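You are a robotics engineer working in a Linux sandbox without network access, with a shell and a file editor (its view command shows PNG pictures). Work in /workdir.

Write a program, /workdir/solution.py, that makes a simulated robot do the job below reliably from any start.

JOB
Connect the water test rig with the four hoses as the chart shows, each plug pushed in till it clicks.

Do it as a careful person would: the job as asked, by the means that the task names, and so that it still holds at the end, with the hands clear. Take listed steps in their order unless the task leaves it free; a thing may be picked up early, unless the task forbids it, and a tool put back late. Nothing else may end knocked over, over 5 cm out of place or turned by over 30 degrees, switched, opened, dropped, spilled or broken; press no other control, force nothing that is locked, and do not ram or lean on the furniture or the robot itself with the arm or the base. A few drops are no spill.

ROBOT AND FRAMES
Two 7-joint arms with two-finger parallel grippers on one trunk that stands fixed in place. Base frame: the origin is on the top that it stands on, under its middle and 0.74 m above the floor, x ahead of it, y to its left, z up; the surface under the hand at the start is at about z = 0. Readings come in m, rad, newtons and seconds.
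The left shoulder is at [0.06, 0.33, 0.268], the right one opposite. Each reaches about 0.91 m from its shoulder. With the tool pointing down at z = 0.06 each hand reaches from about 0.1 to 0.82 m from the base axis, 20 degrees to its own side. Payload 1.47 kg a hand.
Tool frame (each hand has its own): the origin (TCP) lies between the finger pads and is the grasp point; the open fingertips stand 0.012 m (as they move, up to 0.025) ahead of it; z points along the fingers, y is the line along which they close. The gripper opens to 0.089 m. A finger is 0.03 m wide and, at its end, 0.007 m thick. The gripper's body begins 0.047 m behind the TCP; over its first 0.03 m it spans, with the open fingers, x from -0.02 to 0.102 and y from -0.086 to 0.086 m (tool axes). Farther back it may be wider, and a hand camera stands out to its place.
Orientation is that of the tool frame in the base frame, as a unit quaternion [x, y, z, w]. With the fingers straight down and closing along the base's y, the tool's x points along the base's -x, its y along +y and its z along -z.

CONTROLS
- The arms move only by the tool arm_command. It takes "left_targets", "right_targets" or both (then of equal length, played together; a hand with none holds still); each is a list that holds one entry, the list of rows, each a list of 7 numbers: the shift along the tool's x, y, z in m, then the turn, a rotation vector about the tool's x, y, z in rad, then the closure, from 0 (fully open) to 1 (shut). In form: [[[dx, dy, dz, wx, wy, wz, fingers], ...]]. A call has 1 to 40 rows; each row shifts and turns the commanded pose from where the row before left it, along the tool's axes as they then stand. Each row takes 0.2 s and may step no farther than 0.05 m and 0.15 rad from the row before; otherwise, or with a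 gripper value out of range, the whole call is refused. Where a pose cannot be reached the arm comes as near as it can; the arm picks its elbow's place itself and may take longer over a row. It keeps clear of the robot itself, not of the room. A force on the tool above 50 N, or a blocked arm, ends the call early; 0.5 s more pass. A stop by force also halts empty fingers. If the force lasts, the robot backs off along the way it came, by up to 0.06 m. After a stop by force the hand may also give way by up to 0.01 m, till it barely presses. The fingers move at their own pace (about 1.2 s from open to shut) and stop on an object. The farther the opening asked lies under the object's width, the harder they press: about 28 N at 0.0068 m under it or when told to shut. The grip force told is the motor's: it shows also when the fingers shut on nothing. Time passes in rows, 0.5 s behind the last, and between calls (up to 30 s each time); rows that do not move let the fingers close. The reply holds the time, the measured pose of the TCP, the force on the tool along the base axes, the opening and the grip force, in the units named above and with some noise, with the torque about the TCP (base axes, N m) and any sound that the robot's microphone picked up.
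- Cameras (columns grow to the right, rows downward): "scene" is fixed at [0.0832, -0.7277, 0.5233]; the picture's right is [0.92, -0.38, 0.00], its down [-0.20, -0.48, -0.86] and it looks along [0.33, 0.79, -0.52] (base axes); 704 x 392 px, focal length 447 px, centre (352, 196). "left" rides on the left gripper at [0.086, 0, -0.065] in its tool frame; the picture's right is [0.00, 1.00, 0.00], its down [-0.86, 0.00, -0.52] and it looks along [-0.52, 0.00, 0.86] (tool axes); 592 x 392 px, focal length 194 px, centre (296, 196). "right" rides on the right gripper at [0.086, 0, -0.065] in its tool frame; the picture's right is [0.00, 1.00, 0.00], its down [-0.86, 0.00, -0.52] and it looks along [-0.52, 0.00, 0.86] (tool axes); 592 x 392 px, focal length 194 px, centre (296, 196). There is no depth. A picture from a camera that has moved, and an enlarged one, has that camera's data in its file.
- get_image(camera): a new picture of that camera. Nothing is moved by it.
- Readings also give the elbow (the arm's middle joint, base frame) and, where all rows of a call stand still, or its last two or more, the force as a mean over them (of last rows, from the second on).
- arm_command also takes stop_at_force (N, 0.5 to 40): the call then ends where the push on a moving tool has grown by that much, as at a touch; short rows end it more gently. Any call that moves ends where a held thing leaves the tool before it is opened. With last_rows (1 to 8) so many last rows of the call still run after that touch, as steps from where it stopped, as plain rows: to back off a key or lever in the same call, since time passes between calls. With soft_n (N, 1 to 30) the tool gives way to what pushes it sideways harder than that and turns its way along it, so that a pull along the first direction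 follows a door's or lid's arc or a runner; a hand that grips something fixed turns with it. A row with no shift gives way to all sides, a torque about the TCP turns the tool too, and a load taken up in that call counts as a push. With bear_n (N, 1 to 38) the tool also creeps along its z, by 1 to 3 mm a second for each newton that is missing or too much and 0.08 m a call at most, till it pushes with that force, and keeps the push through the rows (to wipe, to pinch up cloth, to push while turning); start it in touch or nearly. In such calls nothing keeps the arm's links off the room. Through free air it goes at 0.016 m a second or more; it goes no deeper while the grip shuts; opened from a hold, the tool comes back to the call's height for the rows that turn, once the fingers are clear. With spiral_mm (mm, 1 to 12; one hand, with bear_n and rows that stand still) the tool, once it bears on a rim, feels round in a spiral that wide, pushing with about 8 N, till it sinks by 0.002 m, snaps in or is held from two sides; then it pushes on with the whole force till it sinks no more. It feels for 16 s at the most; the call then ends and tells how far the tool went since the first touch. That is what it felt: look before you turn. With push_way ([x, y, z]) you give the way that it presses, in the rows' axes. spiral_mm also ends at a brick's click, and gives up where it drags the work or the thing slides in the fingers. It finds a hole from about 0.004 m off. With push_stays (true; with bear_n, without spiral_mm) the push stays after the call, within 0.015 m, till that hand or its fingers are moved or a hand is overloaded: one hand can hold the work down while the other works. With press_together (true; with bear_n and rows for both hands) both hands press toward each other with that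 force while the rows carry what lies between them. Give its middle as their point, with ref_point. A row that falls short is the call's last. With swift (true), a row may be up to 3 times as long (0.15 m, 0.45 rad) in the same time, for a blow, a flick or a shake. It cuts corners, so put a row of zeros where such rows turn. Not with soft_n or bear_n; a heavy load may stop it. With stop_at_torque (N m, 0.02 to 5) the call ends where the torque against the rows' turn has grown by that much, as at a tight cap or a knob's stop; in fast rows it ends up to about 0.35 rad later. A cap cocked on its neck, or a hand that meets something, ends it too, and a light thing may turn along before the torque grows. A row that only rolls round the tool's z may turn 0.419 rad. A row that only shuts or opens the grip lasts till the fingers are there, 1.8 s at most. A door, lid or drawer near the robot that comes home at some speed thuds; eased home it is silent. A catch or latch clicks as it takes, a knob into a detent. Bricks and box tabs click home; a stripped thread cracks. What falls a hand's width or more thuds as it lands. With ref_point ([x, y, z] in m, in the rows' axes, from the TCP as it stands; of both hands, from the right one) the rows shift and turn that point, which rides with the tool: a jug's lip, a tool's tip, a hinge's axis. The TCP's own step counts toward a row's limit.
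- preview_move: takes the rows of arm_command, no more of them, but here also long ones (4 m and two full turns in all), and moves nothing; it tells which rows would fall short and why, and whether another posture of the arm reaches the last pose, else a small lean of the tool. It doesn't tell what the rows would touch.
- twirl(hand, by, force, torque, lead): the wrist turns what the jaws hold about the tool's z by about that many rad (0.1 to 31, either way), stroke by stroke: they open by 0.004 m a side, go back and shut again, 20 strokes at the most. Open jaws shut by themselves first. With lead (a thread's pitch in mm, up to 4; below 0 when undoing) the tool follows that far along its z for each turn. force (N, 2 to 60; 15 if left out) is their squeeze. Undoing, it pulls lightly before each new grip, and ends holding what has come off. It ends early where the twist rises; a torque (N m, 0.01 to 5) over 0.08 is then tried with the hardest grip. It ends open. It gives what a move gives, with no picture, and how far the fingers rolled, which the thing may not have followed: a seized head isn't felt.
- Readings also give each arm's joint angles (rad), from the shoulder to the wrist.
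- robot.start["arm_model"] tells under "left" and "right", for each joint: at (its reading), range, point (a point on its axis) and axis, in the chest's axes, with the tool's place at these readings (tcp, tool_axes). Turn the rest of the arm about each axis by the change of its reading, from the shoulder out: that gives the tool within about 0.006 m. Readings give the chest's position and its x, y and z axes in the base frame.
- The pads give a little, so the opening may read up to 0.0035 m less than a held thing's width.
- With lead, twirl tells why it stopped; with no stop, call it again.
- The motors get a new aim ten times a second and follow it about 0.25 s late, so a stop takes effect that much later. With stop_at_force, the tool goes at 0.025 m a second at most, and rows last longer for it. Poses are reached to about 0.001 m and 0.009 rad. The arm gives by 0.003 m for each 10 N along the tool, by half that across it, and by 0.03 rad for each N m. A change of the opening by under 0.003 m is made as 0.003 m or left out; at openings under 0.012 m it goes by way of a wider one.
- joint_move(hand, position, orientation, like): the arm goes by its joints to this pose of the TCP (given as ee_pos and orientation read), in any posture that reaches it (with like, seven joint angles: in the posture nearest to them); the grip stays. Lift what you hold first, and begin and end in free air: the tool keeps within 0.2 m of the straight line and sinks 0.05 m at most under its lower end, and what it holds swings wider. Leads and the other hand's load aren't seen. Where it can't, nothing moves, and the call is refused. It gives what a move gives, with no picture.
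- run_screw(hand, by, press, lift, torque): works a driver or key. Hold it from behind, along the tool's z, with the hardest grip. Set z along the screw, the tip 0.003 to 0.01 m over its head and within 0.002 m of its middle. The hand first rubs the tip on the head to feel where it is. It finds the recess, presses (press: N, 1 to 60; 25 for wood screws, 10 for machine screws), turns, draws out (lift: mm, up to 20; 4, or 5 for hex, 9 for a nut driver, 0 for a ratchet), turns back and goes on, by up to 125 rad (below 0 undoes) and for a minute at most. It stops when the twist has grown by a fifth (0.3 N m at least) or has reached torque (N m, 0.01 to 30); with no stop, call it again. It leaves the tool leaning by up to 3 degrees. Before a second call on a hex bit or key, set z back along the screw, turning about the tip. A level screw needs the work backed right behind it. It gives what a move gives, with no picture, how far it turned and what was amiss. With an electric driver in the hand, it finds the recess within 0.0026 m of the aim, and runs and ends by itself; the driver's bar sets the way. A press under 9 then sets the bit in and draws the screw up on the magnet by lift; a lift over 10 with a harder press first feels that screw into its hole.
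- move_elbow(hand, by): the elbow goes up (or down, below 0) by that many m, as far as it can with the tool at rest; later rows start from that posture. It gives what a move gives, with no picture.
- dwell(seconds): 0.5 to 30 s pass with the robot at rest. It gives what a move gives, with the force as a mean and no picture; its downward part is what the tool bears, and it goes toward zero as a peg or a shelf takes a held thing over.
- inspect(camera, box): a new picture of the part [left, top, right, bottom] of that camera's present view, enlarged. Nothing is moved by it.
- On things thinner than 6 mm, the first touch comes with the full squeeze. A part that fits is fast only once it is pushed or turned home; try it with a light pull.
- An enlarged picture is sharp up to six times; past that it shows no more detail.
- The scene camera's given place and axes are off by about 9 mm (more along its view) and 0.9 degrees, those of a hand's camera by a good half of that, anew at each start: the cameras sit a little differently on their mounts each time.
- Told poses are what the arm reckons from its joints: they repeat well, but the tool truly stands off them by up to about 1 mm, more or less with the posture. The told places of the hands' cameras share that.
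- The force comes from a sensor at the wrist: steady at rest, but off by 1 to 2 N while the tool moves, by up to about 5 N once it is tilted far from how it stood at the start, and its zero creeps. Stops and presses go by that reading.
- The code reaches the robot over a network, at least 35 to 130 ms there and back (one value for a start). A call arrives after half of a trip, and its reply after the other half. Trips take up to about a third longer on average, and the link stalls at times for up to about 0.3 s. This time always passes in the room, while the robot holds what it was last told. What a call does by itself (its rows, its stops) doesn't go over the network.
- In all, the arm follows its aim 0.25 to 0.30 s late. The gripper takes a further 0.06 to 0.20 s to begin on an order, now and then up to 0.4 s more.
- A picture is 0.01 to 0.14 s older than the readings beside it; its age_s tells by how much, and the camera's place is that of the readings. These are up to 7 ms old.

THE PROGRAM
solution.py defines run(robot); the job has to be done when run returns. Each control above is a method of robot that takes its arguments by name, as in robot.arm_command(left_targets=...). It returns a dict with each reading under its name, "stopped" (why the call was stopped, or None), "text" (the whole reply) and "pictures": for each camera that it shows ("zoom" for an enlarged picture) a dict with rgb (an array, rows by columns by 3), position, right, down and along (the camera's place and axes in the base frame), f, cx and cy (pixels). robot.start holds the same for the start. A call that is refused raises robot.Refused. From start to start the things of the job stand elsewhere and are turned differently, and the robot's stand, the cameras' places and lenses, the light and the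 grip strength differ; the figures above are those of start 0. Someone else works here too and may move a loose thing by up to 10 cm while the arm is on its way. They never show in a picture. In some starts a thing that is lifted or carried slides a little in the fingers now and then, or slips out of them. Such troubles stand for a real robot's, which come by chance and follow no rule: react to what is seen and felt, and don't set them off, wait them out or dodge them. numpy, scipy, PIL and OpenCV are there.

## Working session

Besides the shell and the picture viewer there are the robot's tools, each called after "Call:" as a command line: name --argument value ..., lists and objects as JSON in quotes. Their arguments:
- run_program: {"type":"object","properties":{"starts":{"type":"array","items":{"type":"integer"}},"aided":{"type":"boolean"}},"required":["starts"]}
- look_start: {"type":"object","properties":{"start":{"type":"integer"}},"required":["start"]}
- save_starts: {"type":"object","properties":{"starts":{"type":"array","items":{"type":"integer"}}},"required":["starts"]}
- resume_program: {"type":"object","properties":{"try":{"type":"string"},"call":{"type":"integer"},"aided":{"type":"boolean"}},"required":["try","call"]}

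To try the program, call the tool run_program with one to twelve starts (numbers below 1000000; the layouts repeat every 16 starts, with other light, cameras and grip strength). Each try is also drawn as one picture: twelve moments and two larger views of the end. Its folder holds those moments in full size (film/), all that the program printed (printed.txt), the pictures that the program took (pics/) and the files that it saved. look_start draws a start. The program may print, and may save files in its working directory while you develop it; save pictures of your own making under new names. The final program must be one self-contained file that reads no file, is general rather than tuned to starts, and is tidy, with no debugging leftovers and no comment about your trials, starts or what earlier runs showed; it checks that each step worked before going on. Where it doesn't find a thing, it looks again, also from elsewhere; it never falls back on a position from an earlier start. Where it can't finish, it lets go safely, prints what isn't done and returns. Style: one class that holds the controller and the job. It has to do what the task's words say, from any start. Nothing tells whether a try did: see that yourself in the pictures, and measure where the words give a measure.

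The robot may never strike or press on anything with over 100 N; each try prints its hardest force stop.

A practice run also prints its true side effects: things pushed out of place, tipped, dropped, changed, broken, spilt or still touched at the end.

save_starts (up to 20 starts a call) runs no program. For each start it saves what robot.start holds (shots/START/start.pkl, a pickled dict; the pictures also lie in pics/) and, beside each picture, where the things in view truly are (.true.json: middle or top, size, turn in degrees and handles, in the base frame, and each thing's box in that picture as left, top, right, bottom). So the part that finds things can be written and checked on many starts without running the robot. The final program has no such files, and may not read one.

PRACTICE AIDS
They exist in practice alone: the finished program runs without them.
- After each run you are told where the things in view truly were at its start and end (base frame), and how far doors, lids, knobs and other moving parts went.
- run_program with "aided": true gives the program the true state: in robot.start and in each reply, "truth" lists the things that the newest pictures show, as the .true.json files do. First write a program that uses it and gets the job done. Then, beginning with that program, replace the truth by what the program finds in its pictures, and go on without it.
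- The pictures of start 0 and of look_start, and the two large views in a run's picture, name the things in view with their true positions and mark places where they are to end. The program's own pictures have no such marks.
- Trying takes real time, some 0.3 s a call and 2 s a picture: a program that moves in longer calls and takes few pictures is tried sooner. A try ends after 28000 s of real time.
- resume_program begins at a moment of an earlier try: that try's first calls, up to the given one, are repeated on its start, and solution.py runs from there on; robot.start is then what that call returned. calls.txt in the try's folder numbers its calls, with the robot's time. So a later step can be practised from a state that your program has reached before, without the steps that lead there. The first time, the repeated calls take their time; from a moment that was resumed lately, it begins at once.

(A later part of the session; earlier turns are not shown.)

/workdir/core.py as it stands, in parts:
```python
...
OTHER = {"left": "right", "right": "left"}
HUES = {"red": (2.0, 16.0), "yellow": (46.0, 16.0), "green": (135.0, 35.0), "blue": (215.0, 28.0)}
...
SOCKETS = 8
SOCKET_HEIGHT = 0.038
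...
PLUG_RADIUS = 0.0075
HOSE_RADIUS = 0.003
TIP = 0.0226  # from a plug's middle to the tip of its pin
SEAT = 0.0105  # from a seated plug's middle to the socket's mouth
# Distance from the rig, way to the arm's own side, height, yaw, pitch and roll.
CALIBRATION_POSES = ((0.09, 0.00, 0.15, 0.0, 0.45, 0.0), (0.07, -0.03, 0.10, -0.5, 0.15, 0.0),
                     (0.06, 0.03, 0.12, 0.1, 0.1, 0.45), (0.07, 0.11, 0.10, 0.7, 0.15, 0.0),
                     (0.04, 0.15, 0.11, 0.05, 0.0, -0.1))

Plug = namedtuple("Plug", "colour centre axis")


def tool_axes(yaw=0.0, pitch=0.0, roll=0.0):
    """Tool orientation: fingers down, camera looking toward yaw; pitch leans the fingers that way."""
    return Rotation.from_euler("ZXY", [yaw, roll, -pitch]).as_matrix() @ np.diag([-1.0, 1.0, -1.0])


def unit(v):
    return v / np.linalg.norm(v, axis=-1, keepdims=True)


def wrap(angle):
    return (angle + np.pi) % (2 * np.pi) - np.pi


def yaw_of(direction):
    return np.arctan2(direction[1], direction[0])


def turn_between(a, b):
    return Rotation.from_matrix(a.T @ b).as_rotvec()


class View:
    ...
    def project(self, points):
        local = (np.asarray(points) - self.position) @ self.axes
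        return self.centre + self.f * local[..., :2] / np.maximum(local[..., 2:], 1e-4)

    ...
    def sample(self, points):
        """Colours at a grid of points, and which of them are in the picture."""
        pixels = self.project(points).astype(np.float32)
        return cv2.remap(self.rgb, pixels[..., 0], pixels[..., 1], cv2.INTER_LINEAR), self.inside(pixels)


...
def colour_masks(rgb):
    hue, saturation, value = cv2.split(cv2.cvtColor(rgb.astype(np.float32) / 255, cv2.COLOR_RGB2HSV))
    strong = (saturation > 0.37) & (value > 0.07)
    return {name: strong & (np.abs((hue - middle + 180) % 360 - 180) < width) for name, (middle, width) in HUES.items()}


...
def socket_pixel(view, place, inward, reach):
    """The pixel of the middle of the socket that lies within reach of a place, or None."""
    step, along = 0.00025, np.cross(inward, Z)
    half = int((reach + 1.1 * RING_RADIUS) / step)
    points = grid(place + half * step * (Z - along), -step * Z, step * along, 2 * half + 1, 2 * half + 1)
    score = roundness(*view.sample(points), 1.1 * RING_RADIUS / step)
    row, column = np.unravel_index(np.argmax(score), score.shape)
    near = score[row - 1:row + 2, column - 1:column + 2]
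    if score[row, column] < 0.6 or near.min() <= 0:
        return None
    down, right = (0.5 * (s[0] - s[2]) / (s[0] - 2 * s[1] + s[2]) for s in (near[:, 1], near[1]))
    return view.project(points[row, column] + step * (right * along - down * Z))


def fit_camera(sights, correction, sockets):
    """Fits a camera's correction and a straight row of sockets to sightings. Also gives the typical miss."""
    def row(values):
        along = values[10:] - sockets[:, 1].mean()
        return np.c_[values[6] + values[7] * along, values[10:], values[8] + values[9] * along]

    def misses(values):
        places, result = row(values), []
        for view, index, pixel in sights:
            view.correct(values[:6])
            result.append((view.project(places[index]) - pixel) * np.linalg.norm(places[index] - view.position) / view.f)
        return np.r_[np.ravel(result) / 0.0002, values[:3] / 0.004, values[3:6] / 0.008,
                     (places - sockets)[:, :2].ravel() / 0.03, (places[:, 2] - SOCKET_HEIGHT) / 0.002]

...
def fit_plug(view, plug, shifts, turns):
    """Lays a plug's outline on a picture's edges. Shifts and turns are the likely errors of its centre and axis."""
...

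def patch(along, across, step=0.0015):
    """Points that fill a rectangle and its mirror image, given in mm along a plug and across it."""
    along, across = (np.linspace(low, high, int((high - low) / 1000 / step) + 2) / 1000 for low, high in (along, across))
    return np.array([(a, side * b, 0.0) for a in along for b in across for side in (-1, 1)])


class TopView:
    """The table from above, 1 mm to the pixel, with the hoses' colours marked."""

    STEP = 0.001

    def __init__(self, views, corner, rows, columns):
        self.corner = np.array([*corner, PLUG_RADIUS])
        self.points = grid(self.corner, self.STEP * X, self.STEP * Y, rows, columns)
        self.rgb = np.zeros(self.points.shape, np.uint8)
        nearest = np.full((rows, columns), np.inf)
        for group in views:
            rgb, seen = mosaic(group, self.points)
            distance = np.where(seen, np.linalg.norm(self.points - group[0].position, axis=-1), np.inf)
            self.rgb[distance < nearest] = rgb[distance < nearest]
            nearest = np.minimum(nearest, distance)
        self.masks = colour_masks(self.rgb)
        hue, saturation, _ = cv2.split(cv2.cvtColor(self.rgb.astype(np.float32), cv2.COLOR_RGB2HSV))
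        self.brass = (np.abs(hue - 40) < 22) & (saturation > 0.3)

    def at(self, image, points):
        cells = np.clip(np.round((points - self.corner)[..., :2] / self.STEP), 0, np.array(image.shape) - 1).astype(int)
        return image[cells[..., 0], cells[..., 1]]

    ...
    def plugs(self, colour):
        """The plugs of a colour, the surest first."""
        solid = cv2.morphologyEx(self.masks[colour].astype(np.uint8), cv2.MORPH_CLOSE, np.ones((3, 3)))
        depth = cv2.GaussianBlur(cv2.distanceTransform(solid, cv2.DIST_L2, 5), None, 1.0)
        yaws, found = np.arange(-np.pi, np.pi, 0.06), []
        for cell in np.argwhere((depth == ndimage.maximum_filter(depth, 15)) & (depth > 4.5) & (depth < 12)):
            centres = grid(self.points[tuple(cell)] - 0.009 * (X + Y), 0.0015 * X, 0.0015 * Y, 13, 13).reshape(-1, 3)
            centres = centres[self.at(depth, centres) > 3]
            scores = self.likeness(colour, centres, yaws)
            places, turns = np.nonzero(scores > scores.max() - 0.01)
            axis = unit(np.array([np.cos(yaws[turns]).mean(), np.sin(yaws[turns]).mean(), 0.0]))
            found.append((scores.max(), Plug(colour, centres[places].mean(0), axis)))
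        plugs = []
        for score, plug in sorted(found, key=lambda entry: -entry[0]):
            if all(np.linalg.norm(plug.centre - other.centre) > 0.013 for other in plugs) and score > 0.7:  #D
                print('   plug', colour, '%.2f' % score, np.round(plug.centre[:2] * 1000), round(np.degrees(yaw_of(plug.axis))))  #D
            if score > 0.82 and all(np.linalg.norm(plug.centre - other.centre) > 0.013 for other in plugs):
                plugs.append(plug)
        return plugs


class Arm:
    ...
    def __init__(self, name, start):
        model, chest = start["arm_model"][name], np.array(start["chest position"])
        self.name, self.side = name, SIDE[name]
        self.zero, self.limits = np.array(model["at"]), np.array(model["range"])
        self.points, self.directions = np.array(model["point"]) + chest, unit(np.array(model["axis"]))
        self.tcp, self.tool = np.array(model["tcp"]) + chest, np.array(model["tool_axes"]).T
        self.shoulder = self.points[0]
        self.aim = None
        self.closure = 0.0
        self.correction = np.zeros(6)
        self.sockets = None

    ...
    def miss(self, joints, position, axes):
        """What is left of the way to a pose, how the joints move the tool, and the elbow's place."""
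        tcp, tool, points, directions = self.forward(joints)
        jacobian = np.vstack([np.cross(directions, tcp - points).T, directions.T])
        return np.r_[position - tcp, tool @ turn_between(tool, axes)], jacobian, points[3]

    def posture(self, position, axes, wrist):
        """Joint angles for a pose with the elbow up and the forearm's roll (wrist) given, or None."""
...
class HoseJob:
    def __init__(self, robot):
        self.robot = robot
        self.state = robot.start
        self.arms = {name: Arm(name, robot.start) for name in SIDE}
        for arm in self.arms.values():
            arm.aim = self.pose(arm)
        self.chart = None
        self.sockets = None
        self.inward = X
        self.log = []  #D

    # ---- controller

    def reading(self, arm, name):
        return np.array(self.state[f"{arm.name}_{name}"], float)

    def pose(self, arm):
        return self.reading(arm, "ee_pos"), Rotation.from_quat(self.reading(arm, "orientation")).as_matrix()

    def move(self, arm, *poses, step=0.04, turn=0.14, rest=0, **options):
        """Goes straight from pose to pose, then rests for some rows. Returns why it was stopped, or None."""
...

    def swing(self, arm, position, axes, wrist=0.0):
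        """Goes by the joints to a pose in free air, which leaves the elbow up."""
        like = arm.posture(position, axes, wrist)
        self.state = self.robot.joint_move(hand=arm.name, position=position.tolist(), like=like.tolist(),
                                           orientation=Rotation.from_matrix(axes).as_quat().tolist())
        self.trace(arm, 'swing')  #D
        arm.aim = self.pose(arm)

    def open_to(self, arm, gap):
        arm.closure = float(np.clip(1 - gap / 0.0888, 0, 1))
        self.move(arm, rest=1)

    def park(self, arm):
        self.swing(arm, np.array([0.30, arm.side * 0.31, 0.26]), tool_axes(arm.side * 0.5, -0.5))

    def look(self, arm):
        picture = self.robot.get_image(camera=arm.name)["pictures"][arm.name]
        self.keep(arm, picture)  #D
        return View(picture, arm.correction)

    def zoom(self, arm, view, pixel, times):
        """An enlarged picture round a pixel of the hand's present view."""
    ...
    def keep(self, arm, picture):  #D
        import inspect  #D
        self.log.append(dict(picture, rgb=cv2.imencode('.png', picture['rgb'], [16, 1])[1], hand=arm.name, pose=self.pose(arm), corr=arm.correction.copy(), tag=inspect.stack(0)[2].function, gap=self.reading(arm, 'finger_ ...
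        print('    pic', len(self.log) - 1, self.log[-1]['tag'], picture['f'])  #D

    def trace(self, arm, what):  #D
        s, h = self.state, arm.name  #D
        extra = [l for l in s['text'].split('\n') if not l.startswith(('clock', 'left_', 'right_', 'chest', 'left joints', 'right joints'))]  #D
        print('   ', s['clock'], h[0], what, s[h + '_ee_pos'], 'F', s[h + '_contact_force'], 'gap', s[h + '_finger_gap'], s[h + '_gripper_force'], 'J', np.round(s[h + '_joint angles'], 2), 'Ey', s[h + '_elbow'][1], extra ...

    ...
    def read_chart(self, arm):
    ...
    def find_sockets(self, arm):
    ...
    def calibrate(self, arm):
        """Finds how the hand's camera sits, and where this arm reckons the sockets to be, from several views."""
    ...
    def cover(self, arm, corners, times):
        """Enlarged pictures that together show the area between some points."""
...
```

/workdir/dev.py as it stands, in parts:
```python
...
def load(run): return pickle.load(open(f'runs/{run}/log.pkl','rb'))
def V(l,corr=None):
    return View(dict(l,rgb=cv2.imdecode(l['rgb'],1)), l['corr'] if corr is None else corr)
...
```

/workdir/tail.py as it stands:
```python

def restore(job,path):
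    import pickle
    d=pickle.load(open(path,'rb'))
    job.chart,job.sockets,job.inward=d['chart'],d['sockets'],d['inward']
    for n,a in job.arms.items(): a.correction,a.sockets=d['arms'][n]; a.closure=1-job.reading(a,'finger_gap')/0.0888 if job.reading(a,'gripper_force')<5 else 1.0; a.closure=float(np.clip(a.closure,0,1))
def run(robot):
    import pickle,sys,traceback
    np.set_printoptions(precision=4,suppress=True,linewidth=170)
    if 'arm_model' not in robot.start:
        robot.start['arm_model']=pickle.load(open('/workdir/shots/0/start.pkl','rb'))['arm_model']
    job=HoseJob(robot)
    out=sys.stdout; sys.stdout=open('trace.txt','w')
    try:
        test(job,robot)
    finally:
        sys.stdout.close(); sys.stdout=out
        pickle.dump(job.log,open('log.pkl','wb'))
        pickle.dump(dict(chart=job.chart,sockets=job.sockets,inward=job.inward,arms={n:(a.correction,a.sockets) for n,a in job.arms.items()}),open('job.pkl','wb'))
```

View /workdir/v/a.png

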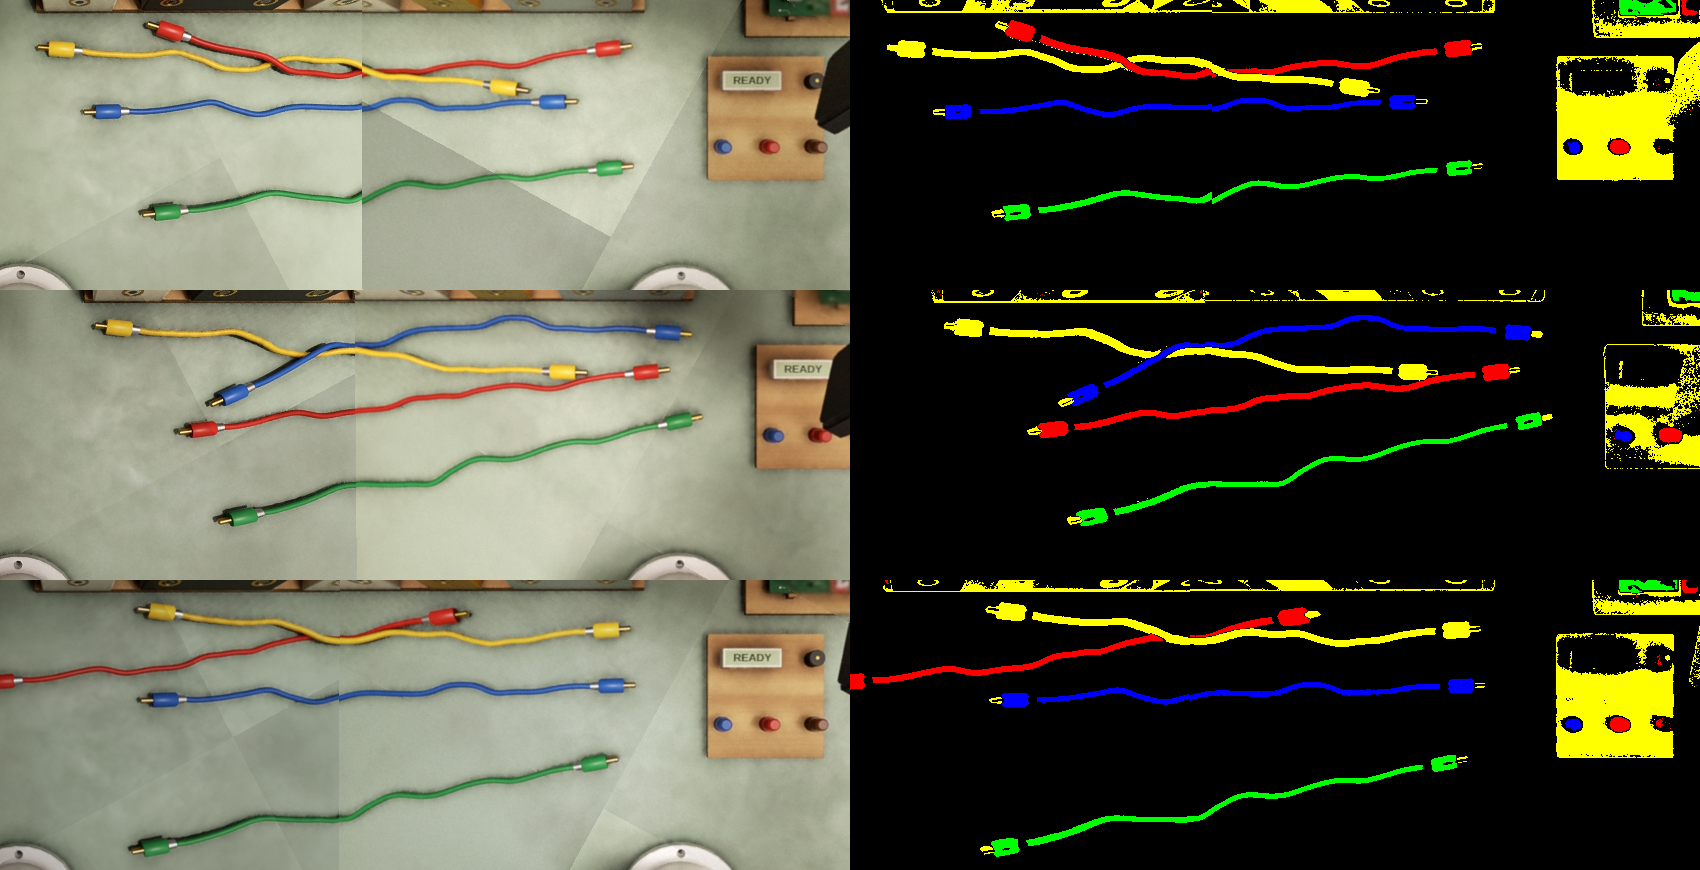

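```bash
cd /workdir && python3 - <<'E'
s=open('core.py').read()
s=s.replace("saturation > 0.37","saturation > 0.34")
s=s.replace('''# Distance from the rig''','''BLOCK_HEIGHT = 0.06
FINGER_END = 0.0252  # from the TCP to the end of the nearly shut fingers
GRIP_DEPTH = 0.0185  # from the TCP down to a held plug's axis
GRIP_BACK = 0.009  # from the TCP forward to a held plug's middle
GAP = 0.021
SCOOP_ROLL = 0.3
HOVER = 0.09
# Distance from the rig''')
s=s.replace('''Plug = namedtuple("Plug", "colour centre axis")
''','''Plug = namedtuple("Plug", "colour centre axis")
Plan = namedtuple("Plan", "plug socket slide arm wrist")
''')
s=s.replace('''def patch(''','''def fill_holes(mask, largest):
    labels, _ = ndimage.label(~mask)
    return mask | (np.bincount(labels.ravel()) < largest)[labels]


def patch(''')
s=s.replace('''        self.masks = colour_masks(self.rgb)
''','''        self.masks = {colour: fill_holes(mask, 90) for colour, mask in colour_masks(self.rgb).items()}
''')
s=s.replace('''        self.brass = (np.abs(hue - 40) < 22) & (saturation > 0.3)
''','''        self.brass = ndimage.binary_closing((np.abs(hue - 40) < 22) & (saturation > 0.3), np.ones((3, 3)))
        self.boards = ndimage.maximum_filter(ndimage.minimum_filter(fill_holes(self.brass, 2500), 35), 39)
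        for mask in self.masks.values():
            mask &= ~self.boards
''')
s=s.replace('''class TopView:''','''def hand_points(gap):
    """Points on the underside of the hand in the tool's frame, the fingers' ends first."""
    levels = ((0, 0, 7, 15, 15), (6, 7, 14, 15, 15), (42, 14, 21, 18, 18), (50, 21, 30, 20, 20), (58, 30, 40, 20, 20))
    parts = [patch((-front, back), (500 * gap + inner, 500 * gap + outer)) + (FINGER_END - height / 1000) * Z
             for height, inner, outer, front, back in levels]
    return parts + [patch((-20, 102), (0, 60), 0.008) - 0.047 * Z]


def grasp_poses(plug, slide):
    """Where the hand comes down round a plug, and where it shuts. With a slide it leans, and scoops the plug aside."""
    yaw = yaw_of(plug.axis)
    upright = tool_axes(yaw)
    place = plug.centre - GRIP_BACK * plug.axis
    place[2] = max(place[2] - 0.003, PLUG_RADIUS)
    last = place + slide * upright[:, 1] + GRIP_DEPTH * Z, upright
    if not slide:
        return [last]
    leaning = tool_axes(yaw, 0.0, -np.sign(slide) * SCOOP_ROLL)
    lowest = (hand_points(GAP)[0] @ leaning.T)[:, 2].min()
    first = place - leaning[:, 2] * (0.0008 - lowest - PLUG_RADIUS) / np.cos(SCOOP_ROLL)
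    return [(first, leaning), (first + slide * upright[:, 1], leaning), (last[0] + 0.0005 * Z, upright), last]


def above(pose, height=HOVER):
    """The pose drawn back along the fingers to a height."""
    position, axes = pose
    return position + axes[:, 2] * (height - position[2]) / axes[2, 2], axes


class TopView:''')
s=s.replace('''        return None


class Failed''','''        return None

    def manages(self, joints, poses):
        """Whether straight moves through the poses keep the joints in range and the elbow up and tucked in."""
        for (start, axes), (goal, goal_axes) in zip(poses, poses[1:]):
            rotation = turn_between(axes, goal_axes)
            count = int(max(np.linalg.norm(goal - start) / 0.015, np.linalg.norm(rotation) / 0.15)) + 1
            for share in np.arange(1, count + 1) / count:
                error, jacobian, elbow = self.miss(joints, start + share * (goal - start),
                                                   axes @ Rotation.from_rotvec(share * rotation).as_matrix())
                joints = joints + jacobian.T @ np.linalg.solve(jacobian @ jacobian.T + 1e-6 * np.eye(6), error)
                room = np.minimum(joints - self.limits[:, 0], self.limits[:, 1] - joints)
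                if room.min() < 0.03 or joints[3] < 0.8 or self.side * elbow[1] > 0.47 or elbow[2] < 0.33:
                    return False
        return True


class Failed''')
s=s.replace('''        self.aim = None
''','''        self.station = np.array([0.19, self.side * 0.11, 0.12]), tool_axes(self.side * 0.6)
        self.aim = None
''')
s=s.replace('''        self.inward = X
''','''        self.inward = X
        self.done = set()
        self.failures = Counter()
        self.top = self.fixed = None
''')
s=s.replace("(0.04, 0.15, 0.11, 0.05, 0.0, -0.1))","(0.03, 0.13, 0.11, 0.05, 0.0, -0.1))")
s+='''
    # ---- choosing the next plug

    def depth(self, points):
        """How far behind the rig's face points lie."""
        return (points - self.sockets.mean(0)) @ self.inward

    def survey(self):
        """Looks down on the table with both hands and returns the loose plugs."""
        front, views = self.sockets[:, 0].mean(), []
        for arm in self.arms.values():
            self.swing(arm, np.array([max(front - 0.05, 0.3), arm.side * 0.19, 0.36]), tool_axes(0, -0.54))
            self.open_to(arm, 1.0)
            views.append(self.cover(arm, [[0.02, 0.0, 0.0], [front + 0.01, arm.side * 0.44, 0.0]], 2.9))
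        self.top = TopView(views, (-0.08, -0.6), int((front + 0.14) * 1000), 1200)
        points, depth = self.top.points, self.depth(self.top.points)
        beside = (points[..., 1] < self.sockets[0, 1] + 0.05) & (points[..., 1] > self.sockets[-1, 1] - 0.05)
        self.fixed = np.select([beside & (depth > 0.02), beside & (depth > -0.001), beside & (depth > -0.007),
                                np.hypot(points[..., 0], points[..., 1]) < 0.06, self.top.boards],
                               [2 * BLOCK_HEIGHT, BLOCK_HEIGHT, 0.009, 0.3, 0.03], -0.01)
        for index in self.done:
            lane = np.abs((points - self.sockets[index]) @ np.cross(self.inward, Z)) < PLUG_RADIUS + 0.002
            self.fixed[lane & (depth > -0.045) & (depth < 0)] = SOCKET_HEIGHT + PLUG_RADIUS
        for mask in self.top.masks.values():
            mask &= ~(beside & (depth > -0.007))
        cv2.imwrite('top%02d.jpg' % self.surveys, self.top.rgb[::-1, ::-1, ::-1]); self.surveys += 1  #D
        plugs = []
        for colour in HUES:
            seated = [self.sockets[index] - SEAT * self.inward for index in self.done if self.chart[index] == colour]
            if len(seated) < 2:
                plugs += [plug for plug in self.top.plugs(colour)
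                          if all(np.linalg.norm((plug.centre - place)[:2]) > 0.025 for place in seated)][:2 - len(seated)]
        return plugs

    def grasp_cost(self, plug, slide):
        """How much is in the way of a grasp: infinite for fixed things, else by the hoses under the fingers."""
        poses, parts = grasp_poses(plug, slide), hand_points(GAP)
        for (position, axes), margin in ((poses[0], 0.0 if slide else 0.002), (poses[-1], 0.002)):
            points = position + np.vstack(hand_points(GAP + 2 * margin)) @ axes.T
            if np.any(self.top.at(self.fixed, points) > points[:, 2]):
                return np.inf
        ends = poses[0][0] + parts[0] @ poses[0][1].T
        ends = ends[ends[:, 2] < 2 * HOSE_RADIUS]
        others = sum(mask for colour, mask in self.top.masks.items() if colour != plug.colour) > 0
        body = plug.centre + patch((-26, 9), (0, 6)) @ Rotation.from_euler("z", yaw_of(plug.axis)).as_matrix().T
        return (30 * self.top.at(others, ends).mean() + 40 * self.top.at(others, body).mean()
                + bool(slide) * 0.6 + 10 * abs(slide))

    def carry_poses(self, pose, socket):
        """From a grasp up, over to the front of a socket, and down to it."""
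        ready = socket - (TIP + GRIP_BACK + 0.022) * self.inward + GRIP_DEPTH * Z, tool_axes(yaw_of(self.inward))
        return [above(pose), above(ready), ready]

    def approach_poses(self, arm, pose):
        """From the arm's station to above a pose, turning by way of the forward direction."""
        position, axes = above(pose)
        half = (yaw_of(-axes[:, 0]) + yaw_of(-arm.station[1][:, 0])) / 2
        return [((arm.station[0] + position) / 2, tool_axes(half)), (position, axes)]

    def reaches(self, arm, wrist, poses):
        """Whether an arm can go from its station through some poses."""
        if any(np.linalg.norm((position - arm.shoulder)[:2]) < 0.152 or arm.side * position[1] < -0.18
               for position, _ in poses):
            return False
        return arm.manages(arm.posture(*arm.station, wrist), [arm.station] + self.approach_poses(arm, poses[0]) + poses)

    def choose(self, plugs):
        """The best next plug with its socket, grasp, arm and posture, and its cost."""
        options = []
        for plug in plugs:
            cost, slide = min((self.grasp_cost(plug, slide), slide) for slide in (0, 0.02, -0.02, 0.035, -0.035, 0.05, -0.05))
            free = [index for index in range(SOCKETS) if self.chart[index] == plug.colour and index not in self.done]
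            twins = [other for other in plugs if other.colour == plug.colour and other is not plug]
            print('   cost', plug.colour, np.round(plug.centre[:2] * 1000), '%.2f' % cost, slide)  #D
            nearest = max(self.depth(other.centre) for other in [plug] + twins)
            if twins:
                index = free[0] if plug.centre[1] > twins[0].centre[1] else free[1]
                order = -25 * nearest + 6 * abs(0.47 - abs(self.sockets[index, 1] - twins[0].centre[1]))
            else:
                index = min(free, key=lambda index: abs(self.sockets[index, 1] - plug.centre[1]))
                order = 0.0 if len(free) == 1 else 1 - 25 * nearest
            options.append((cost + order + 1.5 * self.failures[index], cost, plug, index, slide))
        for _, cost, plug, index, slide in sorted(options, key=lambda option: option[0]):
            poses = grasp_poses(plug, slide)
            poses += self.carry_poses(poses[-1], self.sockets[index])
            poses.append((poses[-1][0] + 0.04 * self.inward, poses[-1][1]))
            arms = sorted(self.arms.values(), key=lambda arm: -arm.side * (plug.centre[1] + self.sockets[index, 1]))
            for wrist in (0.0, 0.4, -2.35, -2.6, -2.1):
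                for arm in arms:
                    if cost < 6 and self.reaches(arm, wrist, poses):
                        return Plan(plug, index, slide, arm, wrist)
        return None

    # ---- handling a plug

    def step_in(self, arm, wrist):
        """Takes the other hand aside and this one to its station, in the posture that the work needs."""
        other = self.arms[OTHER[arm.name]]
        self.swing(other, np.array([0.3, other.side * 0.38, 0.36]), tool_axes(other.side * 0.6, -0.54))
        self.open_to(arm, GAP)
        self.swing(arm, *arm.station)
        if wrist:
            self.swing(arm, *arm.station, wrist)

    def step_out(self, arm):
        self.move(arm, above(arm.aim, 0.12))
        self.move(arm, *self.approach_poses(arm, arm.aim)[:1], arm.station)
        if abs(self.reading(arm, "joint angles")[4]) > 1:
            self.swing(arm, *arm.station)

    def close_up(self, arm, point, times):
        view = self.look(arm)
        return self.zoom(arm, view, view.project(point), times)

    def shows(self, view, plug):
        """Whether a plug's barrel is in a picture where it should be."""
        across = unit(np.cross(plug.axis, view.position - plug.centre))
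        colours, _ = view.sample(plug.centre + patch((-8, 8), (0, 5.5))[None] @ np.array([plug.axis, across, Z]))
        print('    shows %.2f' % colour_masks(colours)[plug.colour].mean())  #D
        return colour_masks(colours)[plug.colour].mean() > 0.6

    def pick(self, arm, plug, slide):
        self.go(arm, *self.approach_poses(arm, grasp_poses(plug, slide)[0]), rest=1)
        view, across = self.close_up(arm, plug.centre, 4), np.cross(Z, plug.axis)
        seen = fit_plug(view, plug, np.array([0.0025 * plug.axis, 0.002 * across, 0.002 * Z]), np.array([0.08 * across, 0.05 * Z]))
        self.log[-1].update(kind='table', guess=tuple(plug), fit=tuple(seen))  #D
        print('   table fit', seen.centre, np.round((seen.centre - plug.centre) * 1000, 1), 'yaw %.1f tilt %.1f score %.2f' % (np.degrees(wrap(yaw_of(seen.axis) - yaw_of(plug.axis))), np.degrees(seen.axis[2]), fit_plug.score))  #D
        if not self.shows(view, seen):
            raise Failed("the plug is not where it was")
        first, *rest = grasp_poses(seen, slide)
        self.go(arm, above(first), above(first, 0.05), step=0.015)
        self.move(arm, first, step=0.004, stop_at_force=6)
        if rest:
            self.move(arm, *rest, step=0.005, turn=0.06, stop_at_force=12)
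        self.open_to(arm, 0.0)
        self.check_grip(arm)

    def check_grip(self, arm):
        if abs(self.reading(arm, "finger_gap") - 2 * PLUG_RADIUS) > 0.002:
            raise Failed("the plug is not in the fingers")

    def held(self, arm, colour):
        """Where the held plug is, in the tool's frame."""
        position, axes = self.pose(arm)
        back, across, down = axes.T
        plug = Plug(colour, position - GRIP_BACK * back + GRIP_DEPTH * down, -back)
        view = self.close_up(arm, plug.centre, 4)
        seen = fit_plug(view, plug, np.array([0.003 * back, 0.001 * down, 0.0005 * across]), np.array([0.05 * down, 0.01 * across]))
        self.log[-1].update(kind='hand', guess=tuple(plug), fit=tuple(seen))  #D
        print('   hand fit', np.round((seen.centre - position) @ axes * 1000, 1), 'tilt %.1f score %.2f' % (np.degrees(seen.axis @ down), fit_plug.score), [(np.round((t['centre'] - position) @ axes * 1000, 1), t['tilt']) for t in self.truth or [] if t['name'] == colour + ' hose plug' and np.linalg.norm(t['centre'] - position) < 0.05])  #D
        return Plug(colour, (seen.centre - position) @ axes, seen.axis @ axes)

    def insert(self, arm, plug, index):
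        self.held(arm, plug.colour)  #D
        lifted, over, ready = self.carry_poses(arm.aim, arm.sockets[index])
        self.go(arm, lifted, step=0.015)
        self.held(arm, plug.colour)  #D
        self.go(arm, over, step=0.02, turn=0.1)
        self.check_grip(arm)
        self.held(arm, plug.colour)  #D
        self.go(arm, ready, step=0.012, rest=1)
        self.check_grip(arm)
        held = self.held(arm, plug.colour)
        view = self.close_up(arm, arm.sockets[index], 5)
        mouth = arm.sockets[index]
        pixel = socket_pixel(view, mouth, self.inward, 0.006)
        if pixel is not None:
            ray = view.ray(pixel)
            mouth = view.position + ray * ((mouth - view.position) @ self.inward) / (ray @ self.inward)
        print('   mouth', pixel is not None, np.round((mouth - arm.sockets[index]) * 1000, 1))  #D
        position, axes = self.pose(arm)
        eye = (view.position - position) @ axes
        tip = held.centre + TIP * held.axis
        tip = eye + (tip - eye) * (GRIP_DEPTH - eye[2]) / (tip - eye)[2]
        axes = ready[1]

        def with_tip_at(depth):
            return mouth + depth * self.inward - axes @ tip, axes

        def tip_depth():
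            return (self.pose(arm)[0] - with_tip_at(0)[0]) @ self.inward

        self.go(arm, with_tip_at(-0.004), step=0.006)
        self.move(arm, with_tip_at(0.006), step=0.001, stop_at_force=10)
        print('   depth %.1f' % (tip_depth() * 1000))  #D
        if tip_depth() < 0.003:
            self.close_up(arm, mouth, 4)  #D
            self.move(arm, with_tip_at(-0.02))
            raise Failed("the pin missed the socket")
        for extra in (0.002, 0.005, 0.008):
            stopped = self.move(arm, with_tip_at(TIP - SEAT + extra), step=0.001, stop_at_force=28)
            print('   depth %.1f' % (tip_depth() * 1000))  #D
            if "snap" in self.state["text"]:
                break
            if stopped:
                break
        if "snap" not in self.state["text"]:
            self.close_up(arm, mouth, 4)  #D
            self.move(arm, with_tip_at(-0.02), step=0.004, stop_at_force=10)
            raise Failed("the plug did not click")
        self.done.add(index)
        self.move(arm, (arm.aim[0] + 0.0002 * (self.reading(arm, "contact_force") @ self.inward) * self.inward, axes))
        self.open_to(arm, 0.028)

    def let_go(self, arm):
        """Lays down what the hand may hold, and opens it."""
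        position, axes = arm.aim
        if 0.002 < self.reading(arm, "finger_gap") and arm.closure == 1 and position[2] > 0.04:
            place = position - max(self.depth(position) + 0.12, 0) * self.inward
            self.move(arm, (place, axes), step=0.015)
            self.move(arm, above((place, axes), 0.03), step=0.005, stop_at_force=5)
        self.open_to(arm, 0.028)

    def connect(self, plan):
        self.step_in(plan.arm, plan.wrist)
        try:
            self.pick(plan.arm, plan.plug, plan.slide)
            self.insert(plan.arm, plan.plug, plan.socket)
        except Failed as failure:
            print('FAIL', failure)  #D
            self.failures[plan.socket] += 1
            self.let_go(plan.arm)
        self.step_out(plan.arm)

    def study_rig(self):
        left, right = self.arms.values()
        self.park(left)
        self.park(right)
        self.read_chart(right)
        self.find_sockets(right)
        for arm in (right, left):
            self.calibrate(arm)
            self.swing(arm, arm.aim[0] + 0.07 * Z, tool_axes(0, -0.3))
            self.park(arm)

    def connect_all(self):
        for _ in range(14):
            plugs = self.survey()
            if len(self.done) == SOCKETS:
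                return
            plan = self.choose(plugs)
            if plan is None:
                raise Failed("no plug can be taken")
            print('PLAN', plan.plug.colour, np.round(plan.plug.centre[:2] * 1000), round(np.degrees(yaw_of(plan.plug.axis))), 'socket', plan.socket, 'slide', plan.slide, plan.arm.name, plan.wrist)  #D
            self.connect(plan)
'''
s=s.replace('''    def swing(''','''    def go(self, arm, *poses, **options):
        """A move that has to arrive."""
        stopped = self.move(arm, *poses, **options)
        if stopped or np.linalg.norm(self.pose(arm)[0] - poses[-1][0]) > 0.005:
            raise Failed(stopped or "the hand fell short")

    def swing(''')
s=s.replace("        self.log = []  #D\n","        self.log = []; self.surveys = 0; self.truth = None  #D\n")
s=s.replace('''        picture = self.robot.get_image(camera=arm.name)["pictures"][arm.name]
''','''        reply = self.robot.get_image(camera=arm.name)
        picture = reply["pictures"][arm.name]
        self.truth = reply.get('truth')  #D
''').replace("truth=self.state.get('truth')","truth=self.truth")
open('core.py','w').write(s)
E
cat > t1.py <<'E'
def test(job,robot):
    try:
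        job.study_rig()
        job.connect_all()
    except Failed as e:
        print('END',e)
    print('DONE',sorted(job.done))
E
cat core.py t1.py tail.py > solution.py
python3 - <<'E'
from dev import *
import time
class R: start=pickle.load(open('shots/0/start.pkl','rb'))
job=HoseJob(R); d=pickle.load(open('runs/009_start7/job.pkl','rb')); job.chart,job.sockets,job.inward=d['chart'],d['sockets'],d['inward']
L=load('009_start7'); i=[k for k,l in enumerate(L) if l['tag']=='cover'][0]
job.swing=lambda *a:0; job.open_to=lambda *a:0; job.cover=lambda arm,*a:[V(l) for l in L[i:] if l['hand']==arm.name]
t=time.time(); P=job.survey(); print(time.time()-t); p=job.choose(P); print(p,p.arm.name,time.time()-t)
for q in grasp_poses(p.plug,p.slide): print(q[0],q[1][:,2])
E
```

```text
   plug red 1.00 [ 341. -259.] -84
   plug red 1.00 [358. 181.] 72
   plug yellow 1.00 [ 302. -156.] -98
   plug yellow 1.00 [340. 290.] 84
   plug yellow 0.88 [ 423. -490.] -95
   plug yellow 0.85 [ 252. -520.] 13
   plug yellow 0.83 [ 359. -406.] -109
   plug yellow 0.82 [ 359. -484.] 106
   plug yellow 0.81 [60. 17.] -101
   plug yellow 0.80 [ 422. -551.] 70
   plug yellow 0.80 [ 360. -454.] -180
   plug yellow 0.80 [ 422. -575.] 73
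   plug yellow 0.80 [ 423. -524.] -77
   plug yellow 0.80 [ 424. -524.] -77
   plug yellow 0.80 [ 424. -525.] -77
   plug yellow 0.80 [ 424. -523.] -77
   plug yellow 0.80 [ 424. -523.] -77
   plug yellow 0.80 [ 424. -523.] -77
   plug yellow 0.79 [ 424. -503.] -77
   plug yellow 0.79 [ 424. -502.] -77
   plug yellow 0.79 [ 423. -511.] -82
   plug yellow 0.79 [ 422. -503.] -81
   plug yellow 0.79 [ 423. -519.] -77
   plug yellow 0.79 [ 422. -516.] -85
   plug yellow 0.79 [ 422. -515.] -86
   plug yellow 0.79 [ 423. -512.] -83
   plug yellow 0.78 [ 359. -433.] 178
   plug yellow 0.78 [411. 600.] -164
   plug yellow 0.78 [ 422. -517.] -89
   plug yellow 0.78 [ 422. -517.] -84
   plug yellow 0.78 [ 422. -515.] -98
   plug yellow 0.78 [ 422. -514.] -90
   plug yellow 0.78 [ 422. -513.] -95
   plug yellow 0.78 [ 422. -512.] -86
   plug yellow 0.78 [ 422. -511.] -86
   plug yellow 0.78 [ 423. -518.] -61
   plug yellow 0.77 [ 423. -602.] 78
   plug green 1.00 [177. 184.] 95
   plug green 0.99 [ 222. -261.] -84
   plug green 0.82 [ 399. -534.] 110
   plug green 0.80 [ 405. -486.] -51
   plug green 0.79 [ 384. -430.] 100
   plug green 0.79 [ 380. -452.] 126
   plug green 0.79 [ 404. -507.] 99
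   plug green 0.77 [ 383. -466.] -122
   plug blue 1.00 [278. 242.] 90
   plug blue 0.99 [ 288. -204.] -87
4.012447834014893
   cost red [ 341. -259.] 0.80 -0.02
   cost red [358. 181.] inf -0.05
   cost yellow [ 302. -156.] 4.09 0
   cost yellow [340. 290.] 0.80 0.02
   cost green [177. 184.] 0.00 0
   cost green [ 222. -261.] 0.00 0
   cost blue [278. 242.] 0.00 0
   cost blue [ 288. -204.] 0.23 0
Plan(plug=Plug(colour='red', centre=array([ 0.341 , -0.2595,  0.0075]), axis=array([ 0.109, -0.994,  0.   ])), socket=7, slide=-0.02, arm=<core.Arm object at 0x7f1218268b90>, wrist=-2.35) right 4.291852951049805
[ 0.3331 -0.2513  0.03  ] [ 0.2938  0.0322 -0.9553]
[ 0.3132 -0.2535  0.03  ] [ 0.2938  0.0322 -0.9553]
[ 0.3201 -0.2527  0.0265] [ 0.  0. -1.]
[ 0.3201 -0.2527  0.026 ] [ 0.  0. -1.]
```

```bash
cd /workdir && python3 - <<'E'
s=open('core.py').read()
s=s.replace("mask &= ~(beside & (depth > -0.007))","mask &= (depth < -0.007) & (self.fixed < 0)")
s=s.replace('''        for mask in self.masks.values():
            mask &= ~self.boards
''','')
s=s.replace("if score > 0.82 and","if score > 0.87 and").replace("and score > 0.7:  #D","and 0.95 > score > 0.8:  #D")
open('core.py','w').write(s)
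E
cat core.py t1.py tail.py > solution.py
cat > tr.sh <<'E'
#!/bin/bash
# short trace
for r in "$@"; do echo "== $r"; grep -v -e '^    [0-9]' -e '    pic' -e '   cost' $r/trace.txt | cut -c1-${W:-150}; done
E
chmod +x tr.sh
```

```text
(no output)
```

Call:
run_program --starts '[0,7]' --aided true

```text
start 0: the program ran to its end; ended at 786 s after 649 calls; force stops 0; side effects: none; picture: runs/014_start0/film.png
truly, at the start (base frame, m): blue hose middle [0.28, 0.11, 0.004]; blue hose plug middle [0.279, 0.334, 0.008], turned -175.0 degrees; blue hose plug middle [0.255, -0.113, 0.008], turned -9.0 degrees; green hose middle [0.174, -0.066, 0.004]; green hose plug middle [0.174, 0.158, 0.008], turned -179.0 degrees; green hose plug middle [0.173, -0.291, 0.008], turned 179.0 degrees; yellow hose middle [0.31, -0.027, 0.004]; yellow hose plug middle [0.323, 0.197, 0.008], turned 180.0 degrees; yellow hose plug middle [0.295, -0.251, 0.008], turned 10.0 degrees; red hose middle [0.239, -0.05, 0.004]; red hose plug middle [0.241, 0.175, 0.008], turned -8.0 degrees; red hose plug middle [0.238, -0.275, 0.008], turned 13.0 degrees; hose chart middle [0.6, -0.044, 0.133], turned -85.0 degrees
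truly, at the end (base frame, m): blue hose middle [0.21, 0.152, 0.015]; blue hose plug middle [0.141, 0.356, 0.008], turned 7.0 degrees; blue hose plug middle [0.364, 0.028, 0.038], turned 88.0 degrees; green hose middle [0.257, 0.078, 0.027]; green hose plug middle [0.365, 0.188, 0.038], turned -95.0 degrees; green hose plug middle [0.365, -0.032, 0.038], turned 86.0 degrees; yellow hose middle [0.223, -0.065, 0.012]; yellow hose plug middle [0.208, 0.141, 0.008], turned 166.0 degrees; yellow hose plug middle [0.365, -0.188, 0.038], turned 141.0 degrees; red hose middle [0.252, -0.181, 0.021]; red hose plug middle [0.365, -0.108, 0.038], turned 91.0 degrees; red hose plug middle [0.365, -0.258, 0.038], turned -135.0 degrees; blue button middle [0.243, -0.37, 0.019], turned -90.0 degrees; display module middle [0.307, -0.397, 0.015], turned -90.0 degrees; hose chart middle [0.6, -0.044, 0.133], turned -85.0 degrees; red button middle [0.243, -0.415, 0.019], turned -90.0 degrees

start 7: the program ran to its end; ended at 805 s after 642 calls; force stops 0; side effects: none; picture: runs/014_start7/film.png
truly, at the start (base frame, m): blue hose middle [0.282, 0.02, 0.004]; blue hose plug middle [0.277, 0.244, 0.008], turned -176.0 degrees; blue hose plug middle [0.288, -0.205, 0.008], turned 6.0 degrees; green hose middle [0.199, -0.037, 0.004]; green hose plug middle [0.176, 0.186, 0.008], turned -173.0 degrees; green hose plug middle [0.221, -0.261, 0.008], turned -176.0 degrees; yellow hose middle [0.324, 0.067, 0.006]; yellow hose plug middle [0.34, 0.29, 0.008], turned -5.0 degrees; yellow hose plug middle [0.302, -0.157, 0.008], turned -30.0 degrees; red hose middle [0.327, -0.037, 0.006]; red hose plug middle [0.358, 0.182, 0.008], turned 91.0 degrees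; red hose plug middle [0.341, -0.259, 0.008], turned 170.0 degrees; hose chart middle [0.607, 0.087, 0.133], turned -97.0 degrees; blue button middle [0.243, -0.37, 0.019], turned -90.0 degrees; display module middle [0.307, -0.397, 0.015], turned -90.0 degrees; red button middle [0.243, -0.415, 0.019], turned -90.0 degrees
truly, at the end (base frame, m): blue hose middle [0.206, 0.148, 0.012]; blue hose plug middle [0.121, 0.348, 0.008], turned -167.0 degrees; blue hose plug middle [0.365, 0.028, 0.038], turned -119.0 degrees; green hose middle [0.172, 0.039, 0.006]; green hose plug middle [0.219, 0.255, 0.008], turned 159.0 degrees; green hose plug middle [0.192, -0.179, 0.007], turned -165.0 degrees; yellow hose middle [0.207, 0.014, 0.015]; yellow hose plug middle [0.365, 0.102, 0.038], turned 91.0 degrees; yellow hose plug middle [0.176, -0.181, 0.009], turned -134.0 degrees; red hose middle [0.211, -0.136, 0.018]; red hose plug middle [0.189, 0.062, 0.008], turned 142.0 degrees; red hose plug middle [0.365, -0.258, 0.038], turned -98.0 degrees; display module middle [0.307, -0.397, 0.015], turned -90.0 degrees; blue button middle [0.243, -0.37, 0.019], turned -90.0 degrees; red button middle [0.243, -0.415, 0.019], turned -90.0 degrees; buzzer middle [0.307, -0.46, 0.014], turned -90.0 degrees
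```

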